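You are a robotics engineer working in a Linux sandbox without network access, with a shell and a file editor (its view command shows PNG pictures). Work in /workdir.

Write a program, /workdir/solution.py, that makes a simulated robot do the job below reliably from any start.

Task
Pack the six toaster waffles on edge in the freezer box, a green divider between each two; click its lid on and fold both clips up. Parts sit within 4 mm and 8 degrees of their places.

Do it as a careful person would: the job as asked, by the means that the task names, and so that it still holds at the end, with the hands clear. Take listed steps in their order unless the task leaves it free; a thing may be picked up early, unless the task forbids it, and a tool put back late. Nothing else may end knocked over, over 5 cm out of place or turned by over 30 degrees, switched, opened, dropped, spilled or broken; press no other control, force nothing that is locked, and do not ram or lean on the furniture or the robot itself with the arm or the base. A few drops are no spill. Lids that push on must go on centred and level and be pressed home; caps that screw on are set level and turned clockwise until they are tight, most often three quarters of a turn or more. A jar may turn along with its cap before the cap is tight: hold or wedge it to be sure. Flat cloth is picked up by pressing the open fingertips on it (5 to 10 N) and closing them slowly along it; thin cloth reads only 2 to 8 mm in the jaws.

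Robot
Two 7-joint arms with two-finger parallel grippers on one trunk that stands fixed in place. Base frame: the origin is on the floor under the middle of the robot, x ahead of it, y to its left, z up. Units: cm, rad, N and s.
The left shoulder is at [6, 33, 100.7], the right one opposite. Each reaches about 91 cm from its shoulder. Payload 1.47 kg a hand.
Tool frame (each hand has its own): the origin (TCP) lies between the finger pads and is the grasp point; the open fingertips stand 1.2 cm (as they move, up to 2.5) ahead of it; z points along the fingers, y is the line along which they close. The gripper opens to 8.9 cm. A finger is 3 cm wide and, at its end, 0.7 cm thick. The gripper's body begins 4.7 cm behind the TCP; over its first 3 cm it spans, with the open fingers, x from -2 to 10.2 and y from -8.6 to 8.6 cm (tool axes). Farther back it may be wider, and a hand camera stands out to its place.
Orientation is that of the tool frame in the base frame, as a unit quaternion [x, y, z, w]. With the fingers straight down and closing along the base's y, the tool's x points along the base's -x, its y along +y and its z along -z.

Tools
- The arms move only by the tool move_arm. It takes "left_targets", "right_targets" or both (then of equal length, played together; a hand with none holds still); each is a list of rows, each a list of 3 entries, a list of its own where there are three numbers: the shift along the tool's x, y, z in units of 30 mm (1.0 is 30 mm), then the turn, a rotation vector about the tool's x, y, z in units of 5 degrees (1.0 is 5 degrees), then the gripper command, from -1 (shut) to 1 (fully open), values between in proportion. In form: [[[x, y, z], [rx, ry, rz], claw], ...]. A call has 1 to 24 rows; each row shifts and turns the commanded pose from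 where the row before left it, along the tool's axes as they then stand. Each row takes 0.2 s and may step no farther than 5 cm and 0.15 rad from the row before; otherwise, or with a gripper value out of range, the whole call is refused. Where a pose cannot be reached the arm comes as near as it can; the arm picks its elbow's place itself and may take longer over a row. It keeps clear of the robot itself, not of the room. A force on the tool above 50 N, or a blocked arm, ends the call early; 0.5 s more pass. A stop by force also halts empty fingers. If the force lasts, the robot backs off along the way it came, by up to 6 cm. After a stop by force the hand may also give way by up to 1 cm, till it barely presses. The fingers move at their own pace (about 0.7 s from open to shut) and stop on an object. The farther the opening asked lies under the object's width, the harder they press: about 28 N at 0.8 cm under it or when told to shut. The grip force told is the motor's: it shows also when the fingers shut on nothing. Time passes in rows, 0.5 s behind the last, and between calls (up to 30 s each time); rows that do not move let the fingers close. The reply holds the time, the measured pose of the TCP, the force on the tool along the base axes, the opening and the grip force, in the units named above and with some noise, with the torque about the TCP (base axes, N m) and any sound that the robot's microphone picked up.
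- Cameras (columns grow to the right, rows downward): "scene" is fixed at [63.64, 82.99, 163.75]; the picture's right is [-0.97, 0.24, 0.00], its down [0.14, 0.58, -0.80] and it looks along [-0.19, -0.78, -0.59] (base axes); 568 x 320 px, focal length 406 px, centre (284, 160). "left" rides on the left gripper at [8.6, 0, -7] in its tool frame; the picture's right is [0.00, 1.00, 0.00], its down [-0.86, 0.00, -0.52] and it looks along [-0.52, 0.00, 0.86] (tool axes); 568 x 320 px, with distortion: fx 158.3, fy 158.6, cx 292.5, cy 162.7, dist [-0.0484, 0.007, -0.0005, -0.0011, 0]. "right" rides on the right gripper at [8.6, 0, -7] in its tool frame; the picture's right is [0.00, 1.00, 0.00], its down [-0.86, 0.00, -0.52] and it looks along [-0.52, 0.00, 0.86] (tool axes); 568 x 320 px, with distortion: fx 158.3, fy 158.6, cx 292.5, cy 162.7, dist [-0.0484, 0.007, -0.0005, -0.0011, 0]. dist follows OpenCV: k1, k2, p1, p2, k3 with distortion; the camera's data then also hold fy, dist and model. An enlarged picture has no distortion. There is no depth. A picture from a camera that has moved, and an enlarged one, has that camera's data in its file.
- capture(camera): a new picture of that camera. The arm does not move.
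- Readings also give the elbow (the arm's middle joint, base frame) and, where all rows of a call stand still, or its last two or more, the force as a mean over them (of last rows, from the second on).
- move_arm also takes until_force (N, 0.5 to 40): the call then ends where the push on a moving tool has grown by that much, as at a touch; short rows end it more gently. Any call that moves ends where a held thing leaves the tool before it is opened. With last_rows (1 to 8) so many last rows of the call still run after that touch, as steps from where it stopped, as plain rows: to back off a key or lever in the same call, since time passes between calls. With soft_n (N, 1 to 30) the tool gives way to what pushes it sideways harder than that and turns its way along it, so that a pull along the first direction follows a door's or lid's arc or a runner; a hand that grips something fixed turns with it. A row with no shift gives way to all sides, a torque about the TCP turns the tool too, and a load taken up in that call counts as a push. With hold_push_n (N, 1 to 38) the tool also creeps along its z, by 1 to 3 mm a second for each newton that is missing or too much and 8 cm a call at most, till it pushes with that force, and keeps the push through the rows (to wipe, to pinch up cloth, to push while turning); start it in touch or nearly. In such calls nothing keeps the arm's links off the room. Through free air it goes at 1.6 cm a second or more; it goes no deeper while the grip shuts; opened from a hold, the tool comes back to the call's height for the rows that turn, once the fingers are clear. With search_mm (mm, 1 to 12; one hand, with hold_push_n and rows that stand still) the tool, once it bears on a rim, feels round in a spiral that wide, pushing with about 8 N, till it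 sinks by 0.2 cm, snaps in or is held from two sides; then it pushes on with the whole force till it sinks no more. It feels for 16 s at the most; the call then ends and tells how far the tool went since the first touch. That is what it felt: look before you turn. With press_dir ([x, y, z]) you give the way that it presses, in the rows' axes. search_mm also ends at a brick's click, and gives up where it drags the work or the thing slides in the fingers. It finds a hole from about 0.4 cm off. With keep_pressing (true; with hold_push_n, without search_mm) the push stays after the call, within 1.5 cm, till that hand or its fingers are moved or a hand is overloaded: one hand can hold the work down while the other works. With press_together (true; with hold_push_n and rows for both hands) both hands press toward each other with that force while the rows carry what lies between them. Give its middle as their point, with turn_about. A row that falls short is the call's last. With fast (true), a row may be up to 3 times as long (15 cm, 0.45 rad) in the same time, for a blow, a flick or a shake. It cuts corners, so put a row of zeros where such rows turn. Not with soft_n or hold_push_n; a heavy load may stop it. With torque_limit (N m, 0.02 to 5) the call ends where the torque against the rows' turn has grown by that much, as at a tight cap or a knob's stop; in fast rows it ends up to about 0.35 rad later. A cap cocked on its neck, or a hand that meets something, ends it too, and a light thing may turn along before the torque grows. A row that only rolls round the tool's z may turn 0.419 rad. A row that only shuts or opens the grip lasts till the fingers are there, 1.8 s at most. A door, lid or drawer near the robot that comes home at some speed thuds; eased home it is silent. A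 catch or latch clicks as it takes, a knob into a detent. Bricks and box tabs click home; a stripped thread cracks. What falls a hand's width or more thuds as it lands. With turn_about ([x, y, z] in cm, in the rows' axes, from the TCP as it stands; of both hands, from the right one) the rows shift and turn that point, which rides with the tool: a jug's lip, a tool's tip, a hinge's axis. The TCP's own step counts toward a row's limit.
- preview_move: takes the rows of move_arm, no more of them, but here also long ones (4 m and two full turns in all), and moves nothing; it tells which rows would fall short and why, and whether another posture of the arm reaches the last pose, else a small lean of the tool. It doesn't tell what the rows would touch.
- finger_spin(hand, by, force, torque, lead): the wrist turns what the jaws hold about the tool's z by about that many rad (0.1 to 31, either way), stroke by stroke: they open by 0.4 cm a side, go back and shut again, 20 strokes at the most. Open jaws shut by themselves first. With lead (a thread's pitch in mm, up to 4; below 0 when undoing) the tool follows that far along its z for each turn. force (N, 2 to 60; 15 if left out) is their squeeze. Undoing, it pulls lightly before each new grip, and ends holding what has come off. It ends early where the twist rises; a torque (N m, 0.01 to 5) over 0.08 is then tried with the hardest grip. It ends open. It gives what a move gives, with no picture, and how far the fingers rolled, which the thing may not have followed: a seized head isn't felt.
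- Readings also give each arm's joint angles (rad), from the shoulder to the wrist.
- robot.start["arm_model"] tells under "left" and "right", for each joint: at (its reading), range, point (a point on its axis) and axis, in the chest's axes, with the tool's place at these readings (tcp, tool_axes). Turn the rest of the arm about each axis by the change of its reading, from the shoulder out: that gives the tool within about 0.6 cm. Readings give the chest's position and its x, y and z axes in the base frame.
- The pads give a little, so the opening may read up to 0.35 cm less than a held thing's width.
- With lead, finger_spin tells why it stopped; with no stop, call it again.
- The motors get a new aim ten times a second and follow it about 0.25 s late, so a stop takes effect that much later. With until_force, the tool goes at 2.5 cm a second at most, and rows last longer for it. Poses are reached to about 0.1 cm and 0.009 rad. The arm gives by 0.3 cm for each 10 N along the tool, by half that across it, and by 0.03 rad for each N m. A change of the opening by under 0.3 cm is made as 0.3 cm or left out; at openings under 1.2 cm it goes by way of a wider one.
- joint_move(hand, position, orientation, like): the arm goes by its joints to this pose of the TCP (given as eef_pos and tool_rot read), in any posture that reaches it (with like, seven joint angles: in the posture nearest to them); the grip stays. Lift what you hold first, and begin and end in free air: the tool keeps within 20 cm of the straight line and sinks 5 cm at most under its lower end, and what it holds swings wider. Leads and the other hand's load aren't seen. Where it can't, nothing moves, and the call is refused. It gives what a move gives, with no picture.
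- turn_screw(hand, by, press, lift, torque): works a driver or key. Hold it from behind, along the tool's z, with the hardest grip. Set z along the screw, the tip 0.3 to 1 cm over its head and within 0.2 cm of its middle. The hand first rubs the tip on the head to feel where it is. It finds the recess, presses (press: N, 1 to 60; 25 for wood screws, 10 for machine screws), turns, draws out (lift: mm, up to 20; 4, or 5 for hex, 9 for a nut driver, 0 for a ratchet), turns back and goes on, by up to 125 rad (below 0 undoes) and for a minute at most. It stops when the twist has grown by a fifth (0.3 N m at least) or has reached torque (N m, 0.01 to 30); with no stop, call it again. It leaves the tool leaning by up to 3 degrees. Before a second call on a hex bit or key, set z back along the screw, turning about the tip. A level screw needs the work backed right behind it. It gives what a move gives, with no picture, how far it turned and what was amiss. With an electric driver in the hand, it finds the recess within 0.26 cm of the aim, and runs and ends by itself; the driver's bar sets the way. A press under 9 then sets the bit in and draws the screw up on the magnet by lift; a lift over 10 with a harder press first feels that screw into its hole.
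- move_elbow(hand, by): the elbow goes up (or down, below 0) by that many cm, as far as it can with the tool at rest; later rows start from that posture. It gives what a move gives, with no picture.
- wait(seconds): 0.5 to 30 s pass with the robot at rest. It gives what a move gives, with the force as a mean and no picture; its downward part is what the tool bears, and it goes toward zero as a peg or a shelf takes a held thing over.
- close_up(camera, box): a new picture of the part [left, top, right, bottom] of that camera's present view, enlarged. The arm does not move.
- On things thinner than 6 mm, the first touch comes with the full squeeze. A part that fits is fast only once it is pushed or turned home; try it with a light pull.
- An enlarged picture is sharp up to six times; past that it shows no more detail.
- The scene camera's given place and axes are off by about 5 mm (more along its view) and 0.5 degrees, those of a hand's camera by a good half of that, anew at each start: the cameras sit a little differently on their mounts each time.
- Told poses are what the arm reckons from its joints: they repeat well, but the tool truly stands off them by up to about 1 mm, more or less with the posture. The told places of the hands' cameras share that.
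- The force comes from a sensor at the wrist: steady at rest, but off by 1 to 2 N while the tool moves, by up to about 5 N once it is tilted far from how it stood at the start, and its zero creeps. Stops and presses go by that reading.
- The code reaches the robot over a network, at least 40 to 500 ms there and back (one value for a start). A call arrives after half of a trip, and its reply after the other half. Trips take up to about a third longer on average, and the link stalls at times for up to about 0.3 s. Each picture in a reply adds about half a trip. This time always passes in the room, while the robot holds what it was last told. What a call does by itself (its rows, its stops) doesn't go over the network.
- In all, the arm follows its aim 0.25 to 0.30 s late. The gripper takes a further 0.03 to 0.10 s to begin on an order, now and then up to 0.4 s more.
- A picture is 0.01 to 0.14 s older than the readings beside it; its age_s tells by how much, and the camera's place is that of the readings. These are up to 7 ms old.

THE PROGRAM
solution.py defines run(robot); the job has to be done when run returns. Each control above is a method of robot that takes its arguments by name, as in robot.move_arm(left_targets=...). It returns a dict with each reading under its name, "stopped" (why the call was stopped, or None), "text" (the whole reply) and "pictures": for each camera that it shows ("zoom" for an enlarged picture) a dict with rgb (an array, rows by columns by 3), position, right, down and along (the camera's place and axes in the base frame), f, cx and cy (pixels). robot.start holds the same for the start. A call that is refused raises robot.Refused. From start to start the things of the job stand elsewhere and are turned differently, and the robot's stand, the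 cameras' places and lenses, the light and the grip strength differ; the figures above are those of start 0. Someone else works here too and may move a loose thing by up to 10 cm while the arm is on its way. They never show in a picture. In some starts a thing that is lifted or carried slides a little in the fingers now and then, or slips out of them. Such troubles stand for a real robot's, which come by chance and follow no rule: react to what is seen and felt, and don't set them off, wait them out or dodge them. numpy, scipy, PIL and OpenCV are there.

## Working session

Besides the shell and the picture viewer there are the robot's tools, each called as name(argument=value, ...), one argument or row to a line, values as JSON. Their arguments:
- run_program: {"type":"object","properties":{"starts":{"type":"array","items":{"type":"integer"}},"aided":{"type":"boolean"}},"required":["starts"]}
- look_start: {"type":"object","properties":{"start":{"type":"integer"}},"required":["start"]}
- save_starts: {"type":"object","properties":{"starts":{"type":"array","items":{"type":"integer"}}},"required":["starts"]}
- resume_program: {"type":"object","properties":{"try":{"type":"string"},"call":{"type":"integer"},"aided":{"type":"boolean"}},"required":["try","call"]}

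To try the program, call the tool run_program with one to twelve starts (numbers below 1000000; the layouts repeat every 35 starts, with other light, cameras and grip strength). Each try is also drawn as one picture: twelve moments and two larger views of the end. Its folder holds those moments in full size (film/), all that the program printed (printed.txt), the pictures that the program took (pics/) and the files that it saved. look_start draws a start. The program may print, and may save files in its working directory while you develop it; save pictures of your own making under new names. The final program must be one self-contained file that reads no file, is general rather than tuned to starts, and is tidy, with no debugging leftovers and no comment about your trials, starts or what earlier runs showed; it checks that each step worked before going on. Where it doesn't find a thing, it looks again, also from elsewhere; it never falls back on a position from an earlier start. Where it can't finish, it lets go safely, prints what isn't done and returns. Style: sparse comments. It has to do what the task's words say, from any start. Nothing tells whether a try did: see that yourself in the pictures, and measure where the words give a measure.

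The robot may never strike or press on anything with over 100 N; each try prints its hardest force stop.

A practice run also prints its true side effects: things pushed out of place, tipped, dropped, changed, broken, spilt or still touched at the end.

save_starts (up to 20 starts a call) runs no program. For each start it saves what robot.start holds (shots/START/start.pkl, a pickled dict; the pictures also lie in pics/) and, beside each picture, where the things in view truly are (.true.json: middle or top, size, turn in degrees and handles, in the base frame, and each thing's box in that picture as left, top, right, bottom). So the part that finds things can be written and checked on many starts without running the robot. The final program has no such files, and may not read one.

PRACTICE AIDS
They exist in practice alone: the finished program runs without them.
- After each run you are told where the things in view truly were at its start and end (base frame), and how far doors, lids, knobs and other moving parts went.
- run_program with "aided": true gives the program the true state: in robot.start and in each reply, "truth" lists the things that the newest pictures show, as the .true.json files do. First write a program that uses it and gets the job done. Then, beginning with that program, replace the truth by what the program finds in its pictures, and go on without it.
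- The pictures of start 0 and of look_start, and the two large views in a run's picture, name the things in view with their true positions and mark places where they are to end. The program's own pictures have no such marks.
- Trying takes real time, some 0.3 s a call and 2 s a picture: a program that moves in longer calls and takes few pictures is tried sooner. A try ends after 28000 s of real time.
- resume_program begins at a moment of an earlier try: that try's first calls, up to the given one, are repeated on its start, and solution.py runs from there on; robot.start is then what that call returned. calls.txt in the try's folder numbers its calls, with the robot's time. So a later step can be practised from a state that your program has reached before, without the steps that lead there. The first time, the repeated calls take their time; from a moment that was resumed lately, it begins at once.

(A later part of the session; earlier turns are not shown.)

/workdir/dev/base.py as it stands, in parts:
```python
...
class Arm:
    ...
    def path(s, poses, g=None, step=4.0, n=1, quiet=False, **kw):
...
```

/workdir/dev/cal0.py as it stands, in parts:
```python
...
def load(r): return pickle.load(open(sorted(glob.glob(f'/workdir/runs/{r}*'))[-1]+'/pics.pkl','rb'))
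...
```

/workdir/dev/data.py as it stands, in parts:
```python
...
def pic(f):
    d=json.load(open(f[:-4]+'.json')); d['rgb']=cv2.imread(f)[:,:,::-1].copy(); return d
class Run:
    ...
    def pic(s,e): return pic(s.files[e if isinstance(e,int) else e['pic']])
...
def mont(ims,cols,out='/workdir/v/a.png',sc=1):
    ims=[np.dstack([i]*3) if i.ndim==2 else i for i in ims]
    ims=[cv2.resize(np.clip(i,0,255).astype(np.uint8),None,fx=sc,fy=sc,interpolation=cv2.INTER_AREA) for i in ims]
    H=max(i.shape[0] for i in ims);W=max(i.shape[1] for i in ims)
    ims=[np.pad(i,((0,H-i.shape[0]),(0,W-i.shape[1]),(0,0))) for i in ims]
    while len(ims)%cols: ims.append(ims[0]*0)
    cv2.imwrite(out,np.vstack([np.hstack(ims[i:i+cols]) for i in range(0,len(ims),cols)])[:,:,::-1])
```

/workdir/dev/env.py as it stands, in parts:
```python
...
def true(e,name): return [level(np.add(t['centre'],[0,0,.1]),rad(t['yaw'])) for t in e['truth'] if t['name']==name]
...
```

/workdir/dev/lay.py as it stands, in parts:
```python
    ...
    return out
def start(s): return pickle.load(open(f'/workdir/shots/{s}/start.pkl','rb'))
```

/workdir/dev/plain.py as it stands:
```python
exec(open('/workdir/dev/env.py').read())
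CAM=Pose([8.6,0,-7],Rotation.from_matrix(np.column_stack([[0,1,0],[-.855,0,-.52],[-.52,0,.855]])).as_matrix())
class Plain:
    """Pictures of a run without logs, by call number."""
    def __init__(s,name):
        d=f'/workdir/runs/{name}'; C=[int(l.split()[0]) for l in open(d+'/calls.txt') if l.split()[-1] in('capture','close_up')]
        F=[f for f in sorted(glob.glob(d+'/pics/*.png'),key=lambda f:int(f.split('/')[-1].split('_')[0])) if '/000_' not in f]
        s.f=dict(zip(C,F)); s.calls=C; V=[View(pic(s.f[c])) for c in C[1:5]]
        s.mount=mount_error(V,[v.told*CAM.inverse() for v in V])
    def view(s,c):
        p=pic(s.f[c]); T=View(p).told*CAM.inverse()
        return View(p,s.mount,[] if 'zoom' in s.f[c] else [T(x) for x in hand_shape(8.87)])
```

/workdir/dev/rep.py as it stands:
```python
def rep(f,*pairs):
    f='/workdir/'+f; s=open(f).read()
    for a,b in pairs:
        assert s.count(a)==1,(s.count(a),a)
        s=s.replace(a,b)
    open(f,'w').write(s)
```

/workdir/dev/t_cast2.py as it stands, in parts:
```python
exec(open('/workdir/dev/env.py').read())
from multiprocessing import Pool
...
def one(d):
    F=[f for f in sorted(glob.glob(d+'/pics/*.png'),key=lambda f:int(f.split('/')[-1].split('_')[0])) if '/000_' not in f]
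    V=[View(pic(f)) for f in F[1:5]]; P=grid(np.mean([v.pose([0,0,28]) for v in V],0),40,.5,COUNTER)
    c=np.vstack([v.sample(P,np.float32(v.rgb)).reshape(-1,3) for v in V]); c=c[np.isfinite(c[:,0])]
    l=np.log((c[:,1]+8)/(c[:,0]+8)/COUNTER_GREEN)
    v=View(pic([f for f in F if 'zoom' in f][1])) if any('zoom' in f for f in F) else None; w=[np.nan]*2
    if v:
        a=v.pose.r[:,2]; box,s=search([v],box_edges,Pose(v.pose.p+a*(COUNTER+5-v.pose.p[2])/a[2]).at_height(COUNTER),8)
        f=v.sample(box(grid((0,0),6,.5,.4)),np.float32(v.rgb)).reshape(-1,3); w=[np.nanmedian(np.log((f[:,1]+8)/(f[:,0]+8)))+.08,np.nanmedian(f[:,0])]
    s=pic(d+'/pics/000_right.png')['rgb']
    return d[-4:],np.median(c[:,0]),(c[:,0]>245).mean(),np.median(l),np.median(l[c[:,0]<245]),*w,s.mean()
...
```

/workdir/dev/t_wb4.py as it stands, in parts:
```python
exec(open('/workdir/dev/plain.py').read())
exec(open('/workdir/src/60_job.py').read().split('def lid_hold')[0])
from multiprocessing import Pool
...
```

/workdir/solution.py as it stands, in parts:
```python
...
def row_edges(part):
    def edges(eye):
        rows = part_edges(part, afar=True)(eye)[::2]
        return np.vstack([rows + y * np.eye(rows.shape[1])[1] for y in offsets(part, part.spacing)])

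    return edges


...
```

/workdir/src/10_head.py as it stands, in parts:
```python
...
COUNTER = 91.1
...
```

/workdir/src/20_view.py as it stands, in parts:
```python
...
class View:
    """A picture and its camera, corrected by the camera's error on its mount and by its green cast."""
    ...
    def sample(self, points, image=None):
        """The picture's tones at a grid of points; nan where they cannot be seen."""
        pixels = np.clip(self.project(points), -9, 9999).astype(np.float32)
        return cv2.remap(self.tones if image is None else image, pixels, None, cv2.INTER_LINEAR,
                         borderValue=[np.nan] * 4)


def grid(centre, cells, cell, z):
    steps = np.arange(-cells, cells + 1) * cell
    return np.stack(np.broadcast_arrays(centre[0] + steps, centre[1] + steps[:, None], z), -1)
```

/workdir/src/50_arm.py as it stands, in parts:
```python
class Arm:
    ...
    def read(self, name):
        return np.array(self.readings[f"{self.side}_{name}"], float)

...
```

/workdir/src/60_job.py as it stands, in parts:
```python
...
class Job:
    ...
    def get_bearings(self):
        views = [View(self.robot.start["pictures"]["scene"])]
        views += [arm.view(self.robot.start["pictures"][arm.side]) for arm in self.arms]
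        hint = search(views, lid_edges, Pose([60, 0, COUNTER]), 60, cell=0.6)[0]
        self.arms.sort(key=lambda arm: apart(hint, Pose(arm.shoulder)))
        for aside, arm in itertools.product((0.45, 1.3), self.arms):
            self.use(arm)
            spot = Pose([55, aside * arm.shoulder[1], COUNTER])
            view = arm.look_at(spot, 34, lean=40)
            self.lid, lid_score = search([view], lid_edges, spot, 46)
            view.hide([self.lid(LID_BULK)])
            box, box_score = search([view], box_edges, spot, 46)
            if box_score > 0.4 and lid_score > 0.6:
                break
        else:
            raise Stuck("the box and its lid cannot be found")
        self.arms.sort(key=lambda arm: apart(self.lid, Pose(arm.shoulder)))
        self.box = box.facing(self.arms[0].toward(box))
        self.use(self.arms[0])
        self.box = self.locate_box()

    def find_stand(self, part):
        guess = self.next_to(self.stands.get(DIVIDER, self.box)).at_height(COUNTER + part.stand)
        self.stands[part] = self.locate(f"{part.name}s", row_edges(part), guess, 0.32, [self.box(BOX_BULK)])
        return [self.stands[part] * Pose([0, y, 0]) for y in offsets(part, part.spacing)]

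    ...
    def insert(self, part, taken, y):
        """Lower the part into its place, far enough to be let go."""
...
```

save_starts(
  starts=[5020,5021,5022,5023,5024,5025,5026,5027,5028,5029,5030,5031,5032,5033,5034,5035,5036,5037,5038,5039],
)

```text
shots/5020: start.pkl, pics/000_scene.true.json, pics/000_right.true.json, pics/000_left.true.json
shots/5021: start.pkl, pics/000_scene.true.json, pics/000_right.true.json, pics/000_left.true.json
shots/5022: start.pkl, pics/000_scene.true.json, pics/000_right.true.json, pics/000_left.true.json
shots/5023: start.pkl, pics/000_scene.true.json, pics/000_right.true.json, pics/000_left.true.json
shots/5024: start.pkl, pics/000_scene.true.json, pics/000_right.true.json, pics/000_left.true.json
shots/5025: start.pkl, pics/000_scene.true.json, pics/000_right.true.json, pics/000_left.true.json
shots/5026: start.pkl, pics/000_scene.true.json, pics/000_right.true.json, pics/000_left.true.json
shots/5027: start.pkl, pics/000_scene.true.json, pics/000_right.true.json, pics/000_left.true.json
shots/5028: start.pkl, pics/000_scene.true.json, pics/000_right.true.json, pics/000_left.true.json
shots/5029: start.pkl, pics/000_scene.true.json, pics/000_right.true.json, pics/000_left.true.json
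shots/5030: start.pkl, pics/000_scene.true.json, pics/000_right.true.json, pics/000_left.true.json
shots/5031: start.pkl, pics/000_scene.true.json, pics/000_right.true.json, pics/000_left.true.json
shots/5032: start.pkl, pics/000_scene.true.json, pics/000_right.true.json, pics/000_left.true.json
shots/5033: start.pkl, pics/000_scene.true.json, pics/000_right.true.json, pics/000_left.true.json
shots/5034: start.pkl, pics/000_scene.true.json, pics/000_right.true.json, pics/000_left.true.json
shots/5035: start.pkl, pics/000_scene.true.json, pics/000_right.true.json, pics/000_left.true.json
shots/5036: start.pkl, pics/000_scene.true.json, pics/000_right.true.json, pics/000_left.true.json
shots/5037: start.pkl, pics/000_scene.true.json, pics/000_right.true.json, pics/000_left.true.json
shots/5038: start.pkl, pics/000_scene.true.json, pics/000_right.true.json, pics/000_left.true.json
shots/5039: start.pkl, pics/000_scene.true.json, pics/000_right.true.json, pics/000_left.true.json
```

save_starts(
  starts=[5040,5041,5042,5043,5044,5045,5046,5047,5048,5049,5050,5051,5052,5053,5054,5055,5056,5057,5058,5059],
)

```text
shots/5040: start.pkl, pics/000_scene.true.json, pics/000_right.true.json, pics/000_left.true.json
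shots/5041: start.pkl, pics/000_scene.true.json, pics/000_right.true.json, pics/000_left.true.json
shots/5042: start.pkl, pics/000_scene.true.json, pics/000_right.true.json, pics/000_left.true.json
shots/5043: start.pkl, pics/000_scene.true.json, pics/000_right.true.json, pics/000_left.true.json
shots/5044: start.pkl, pics/000_scene.true.json, pics/000_right.true.json, pics/000_left.true.json
shots/5045: start.pkl, pics/000_scene.true.json, pics/000_right.true.json, pics/000_left.true.json
shots/5046: start.pkl, pics/000_scene.true.json, pics/000_right.true.json, pics/000_left.true.json
shots/5047: start.pkl, pics/000_scene.true.json, pics/000_right.true.json, pics/000_left.true.json
shots/5048: start.pkl, pics/000_scene.true.json, pics/000_right.true.json, pics/000_left.true.json
shots/5049: start.pkl, pics/000_scene.true.json, pics/000_right.true.json, pics/000_left.true.json
shots/5050: start.pkl, pics/000_scene.true.json, pics/000_right.true.json, pics/000_left.true.json
shots/5051: start.pkl, pics/000_scene.true.json, pics/000_right.true.json, pics/000_left.true.json
shots/5052: start.pkl, pics/000_scene.true.json, pics/000_right.true.json, pics/000_left.true.json
shots/5053: start.pkl, pics/000_scene.true.json, pics/000_right.true.json, pics/000_left.true.json
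shots/5054: start.pkl, pics/000_scene.true.json, pics/000_right.true.json, pics/000_left.true.json
shots/5055: start.pkl, pics/000_scene.true.json, pics/000_right.true.json, pics/000_left.true.json
shots/5056: start.pkl, pics/000_scene.true.json, pics/000_right.true.json, pics/000_left.true.json
shots/5057: start.pkl, pics/000_scene.true.json, pics/000_right.true.json, pics/000_left.true.json
shots/5058: start.pkl, pics/000_scene.true.json, pics/000_right.true.json, pics/000_left.true.json
shots/5059: start.pkl, pics/000_scene.true.json, pics/000_right.true.json, pics/000_left.true.json
```

save_starts(
  starts=[5060,5061,5062,5063,5064,5065,5066,5067,5068,5069,5070,5071,5072,5073,5074,5075,5076,5077,5078,5079],
)

```text
shots/5060: start.pkl, pics/000_scene.true.json, pics/000_right.true.json, pics/000_left.true.json
shots/5061: start.pkl, pics/000_scene.true.json, pics/000_right.true.json, pics/000_left.true.json
shots/5062: start.pkl, pics/000_scene.true.json, pics/000_right.true.json, pics/000_left.true.json
shots/5063: start.pkl, pics/000_scene.true.json, pics/000_right.true.json, pics/000_left.true.json
shots/5064: start.pkl, pics/000_scene.true.json, pics/000_right.true.json, pics/000_left.true.json
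shots/5065: start.pkl, pics/000_scene.true.json, pics/000_right.true.json, pics/000_left.true.json
shots/5066: start.pkl, pics/000_scene.true.json, pics/000_right.true.json, pics/000_left.true.json
shots/5067: start.pkl, pics/000_scene.true.json, pics/000_right.true.json, pics/000_left.true.json
shots/5068: start.pkl, pics/000_scene.true.json, pics/000_right.true.json, pics/000_left.true.json
shots/5069: start.pkl, pics/000_scene.true.json, pics/000_right.true.json, pics/000_left.true.json
shots/5070: start.pkl, pics/000_scene.true.json, pics/000_right.true.json, pics/000_left.true.json
shots/5071: start.pkl, pics/000_scene.true.json, pics/000_right.true.json, pics/000_left.true.json
shots/5072: start.pkl, pics/000_scene.true.json, pics/000_right.true.json, pics/000_left.true.json
shots/5073: start.pkl, pics/000_scene.true.json, pics/000_right.true.json, pics/000_left.true.json
shots/5074: start.pkl, pics/000_scene.true.json, pics/000_right.true.json, pics/000_left.true.json
shots/5075: start.pkl, pics/000_scene.true.json, pics/000_right.true.json, pics/000_left.true.json
shots/5076: start.pkl, pics/000_scene.true.json, pics/000_right.true.json, pics/000_left.true.json
shots/5077: start.pkl, pics/000_scene.true.json, pics/000_right.true.json, pics/000_left.true.json
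shots/5078: start.pkl, pics/000_scene.true.json, pics/000_right.true.json, pics/000_left.true.json
shots/5079: start.pkl, pics/000_scene.true.json, pics/000_right.true.json, pics/000_left.true.json
```

save_starts(
  starts=[5080,5081,5082,5083,5084,5085,5086,5087,5088,5089,5090,5091,5092,5093,5094,5095,5096,5097,5098,5099],
)

```text
shots/5080: start.pkl, pics/000_scene.true.json, pics/000_right.true.json, pics/000_left.true.json
shots/5081: start.pkl, pics/000_scene.true.json, pics/000_right.true.json, pics/000_left.true.json
shots/5082: start.pkl, pics/000_scene.true.json, pics/000_right.true.json, pics/000_left.true.json
shots/5083: start.pkl, pics/000_scene.true.json, pics/000_right.true.json, pics/000_left.true.json
shots/5084: start.pkl, pics/000_scene.true.json, pics/000_right.true.json, pics/000_left.true.json
shots/5085: start.pkl, pics/000_scene.true.json, pics/000_right.true.json, pics/000_left.true.json
shots/5086: start.pkl, pics/000_scene.true.json, pics/000_right.true.json, pics/000_left.true.json
shots/5087: start.pkl, pics/000_scene.true.json, pics/000_right.true.json, pics/000_left.true.json
shots/5088: start.pkl, pics/000_scene.true.json, pics/000_right.true.json, pics/000_left.true.json
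shots/5089: start.pkl, pics/000_scene.true.json, pics/000_right.true.json, pics/000_left.true.json
shots/5090: start.pkl, pics/000_scene.true.json, pics/000_right.true.json, pics/000_left.true.json
shots/5091: start.pkl, pics/000_scene.true.json, pics/000_right.true.json, pics/000_left.true.json
shots/5092: start.pkl, pics/000_scene.true.json, pics/000_right.true.json, pics/000_left.true.json
shots/5093: start.pkl, pics/000_scene.true.json, pics/000_right.true.json, pics/000_left.true.json
shots/5094: start.pkl, pics/000_scene.true.json, pics/000_right.true.json, pics/000_left.true.json
shots/5095: start.pkl, pics/000_scene.true.json, pics/000_right.true.json, pics/000_left.true.json
shots/5096: start.pkl, pics/000_scene.true.json, pics/000_right.true.json, pics/000_left.true.json
shots/5097: start.pkl, pics/000_scene.true.json, pics/000_right.true.json, pics/000_left.true.json
shots/5098: start.pkl, pics/000_scene.true.json, pics/000_right.true.json, pics/000_left.true.json
shots/5099: start.pkl, pics/000_scene.true.json, pics/000_right.true.json, pics/000_left.true.json
```

save_starts(
  starts=[5100,5101,5102,5103,5104,5105,5106,5107,5108,5109,5110,5111,5112,5113,5114,5115,5116,5117,5118,5119],
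)

```text
shots/5100: start.pkl, pics/000_scene.true.json, pics/000_right.true.json, pics/000_left.true.json
shots/5101: start.pkl, pics/000_scene.true.json, pics/000_right.true.json, pics/000_left.true.json
shots/5102: start.pkl, pics/000_scene.true.json, pics/000_right.true.json, pics/000_left.true.json
shots/5103: start.pkl, pics/000_scene.true.json, pics/000_right.true.json, pics/000_left.true.json
shots/5104: start.pkl, pics/000_scene.true.json, pics/000_right.true.json, pics/000_left.true.json
shots/5105: start.pkl, pics/000_scene.true.json, pics/000_right.true.json, pics/000_left.true.json
shots/5106: start.pkl, pics/000_scene.true.json, pics/000_right.true.json, pics/000_left.true.json
shots/5107: start.pkl, pics/000_scene.true.json, pics/000_right.true.json, pics/000_left.true.json
shots/5108: start.pkl, pics/000_scene.true.json, pics/000_right.true.json, pics/000_left.true.json
shots/5109: start.pkl, pics/000_scene.true.json, pics/000_right.true.json, pics/000_left.true.json
shots/5110: start.pkl, pics/000_scene.true.json, pics/000_right.true.json, pics/000_left.true.json
shots/5111: start.pkl, pics/000_scene.true.json, pics/000_right.true.json, pics/000_left.true.json
shots/5112: start.pkl, pics/000_scene.true.json, pics/000_right.true.json, pics/000_left.true.json
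shots/5113: start.pkl, pics/000_scene.true.json, pics/000_right.true.json, pics/000_left.true.json
shots/5114: start.pkl, pics/000_scene.true.json, pics/000_right.true.json, pics/000_left.true.json
shots/5115: start.pkl, pics/000_scene.true.json, pics/000_right.true.json, pics/000_left.true.json
shots/5116: start.pkl, pics/000_scene.true.json, pics/000_right.true.json, pics/000_left.true.json
shots/5117: start.pkl, pics/000_scene.true.json, pics/000_right.true.json, pics/000_left.true.json
shots/5118: start.pkl, pics/000_scene.true.json, pics/000_right.true.json, pics/000_left.true.json
shots/5119: start.pkl, pics/000_scene.true.json, pics/000_right.true.json, pics/000_left.true.json
```

```bash
cd /workdir && cat > dev/t_light.py <<'E'
# light, cast, sharpness and grain of the right camera's start pictures
exec(open('/workdir/dev/env.py').read())
R={}
for d in sorted(glob.glob('/workdir/shots/*'))+sorted(glob.glob('/workdir/runs/03[045]*')):
    f=d+'/pics/000_right.png'
    if not os.path.exists(f[:-4]+'.json'):
        p=pickle.load(open(d+'/start.pkl','rb'))['pictures']['right']
    else: p=pic(f)
    T=json.load(open(d+'/pics/000_scene.true.json')) if 'shots' in d else None
    v=View(p); P=grid((52,-2),20,.5,COUNTER); c=v.sample(P,np.float32(v.rgb)).reshape(-1,3); c=c[np.isfinite(c[:,0])]
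    g=np.float32(v.rgb).mean(2); hf=g-cv2.GaussianBlur(g,(0,0),1); mf=cv2.GaussianBlur(g,(0,0),1)-cv2.GaussianBlur(g,(0,0),2.5)
    u=c[c[:,0]<245]
    R[d.split('/')[-1].split('start')[-1]]=(np.median(c[:,0]),np.median(np.log((u[:,1]+8)/(u[:,0]+8))),np.median(np.log((u[:,2]+8)/(u[:,0]+8))),np.quantile(abs(hf),.995)/np.quantile(abs(mf),.995),np.quantile(abs(hf),.25)/g.mean()*100,v.rgb)
N=list(R); A=np.array([R[n][:5] for n in N]); print(len(N))
for j,name in enumerate(('red','g-r','b-r','sharp','grain')):
    o=np.argsort(A[:,j]); print(name,*[f'{N[i]}:{A[i,j]:.3g}' for i in o[:5]],'| %.3g |'%np.median(A[:,j]),*[f'{N[i]}:{A[i,j]:.3g}' for i in o[-6:]])
if sys.argv[1:]:
    ims=[R[n][5].copy() for n in sys.argv[1:]]
    for n,im in zip(sys.argv[1:],ims): cv2.putText(im,n,(4,24),0,.8,(255,0,0),2)
    mont(ims,4,sc=.65)
E
python dev/t_light.py
```

```text
191
red 5100:29.2 33:32.2 3045:37 5101:37 21:37.2 | 59.5 | 5031:125 14:136 5116:141 5067:147 5112:148 3051:149
g-r 5107:-0.54 5002:-0.521 3042:-0.518 5072:-0.509 5037:-0.501 | -0.176 | 5104:0.143 23:0.144 5098:0.158 5030:0.16 3039:0.222 5024:0.259
b-r 5107:-1.3 32:-1.28 5002:-1.28 5072:-1.27 3042:-1.26 | -0.723 | 5106:-0.559 3063:-0.556 5070:-0.549 3068:-0.536 5100:-0.518 5024:-0.477
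sharp 5016:0.445 5095:0.454 5096:0.456 5112:0.457 24:0.465 | 0.705 | 5114:1.04 5100:1.04 3053:1.04 3042:1.06 3059:1.11 5054:1.12
grain 5049:0.229 5067:0.252 5014:0.255 22:0.258 5050:0.274 | 0.457 | 5091:0.885 5036:0.906 5059:0.908 5061:0.931 3036:1.03 5039:1.08
```

```bash
cd /workdir && sed -i 's/P=grid((52,-2),20,.5,COUNTER); c=v.sample(P,np.float32(v.rgb)).reshape(-1,3); c=c\[np.isfinite(c\[:,0\])\]/P=grid((72,-10),36,.5,COUNTER); v.hide([(v.told*CAM.inverse())(x) for x in hand_shape(8.87)]); c=v.sample(P,np.float32(v.rgb))[np.isfinite(v.sample(P)[...,0])]/; s#dev/env.py#dev/plain.py#' dev/t_light.py && python dev/t_light.py
```

```text
191
red 32:53.2 5037:84.3 5002:102 20:106 5074:106 | 166 | 5040:213 5026:213 5068:219 5033:222 15:237 3068:253
g-r 32:-0.429 5107:-0.348 5037:-0.315 5002:-0.313 3042:-0.229 | -0.114 | 3054:-0.037 5060:-0.035 5100:-0.0338 3036:-0.0299 5024:-0.0262 3047:-0.0183
b-r 32:-1.13 5107:-0.859 5002:-0.81 5037:-0.779 3051:-0.734 | -0.455 | 3047:-0.308 3036:-0.303 5009:-0.298 3049:-0.285 5100:-0.217 5024:-0.204
sharp 5016:0.445 5095:0.454 5096:0.456 5112:0.457 24:0.465 | 0.705 | 5114:1.04 5100:1.04 3053:1.04 3042:1.06 3059:1.11 5054:1.12
grain 5049:0.229 5067:0.252 5014:0.255 22:0.258 5050:0.274 | 0.457 | 5091:0.885 5036:0.906 5059:0.908 5061:0.931 3036:1.03 5039:1.08
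```

```bash
cd /workdir && python - <<'E'
import sys; sys.path.insert(0,'dev')
from rep import rep
rep('src/60_job.py',('row_edges(part), guess, 0.32,','row_edges(part), guess, 0.28,'))
E
dev/mk.sh
```

```text
1186 solution.py
```

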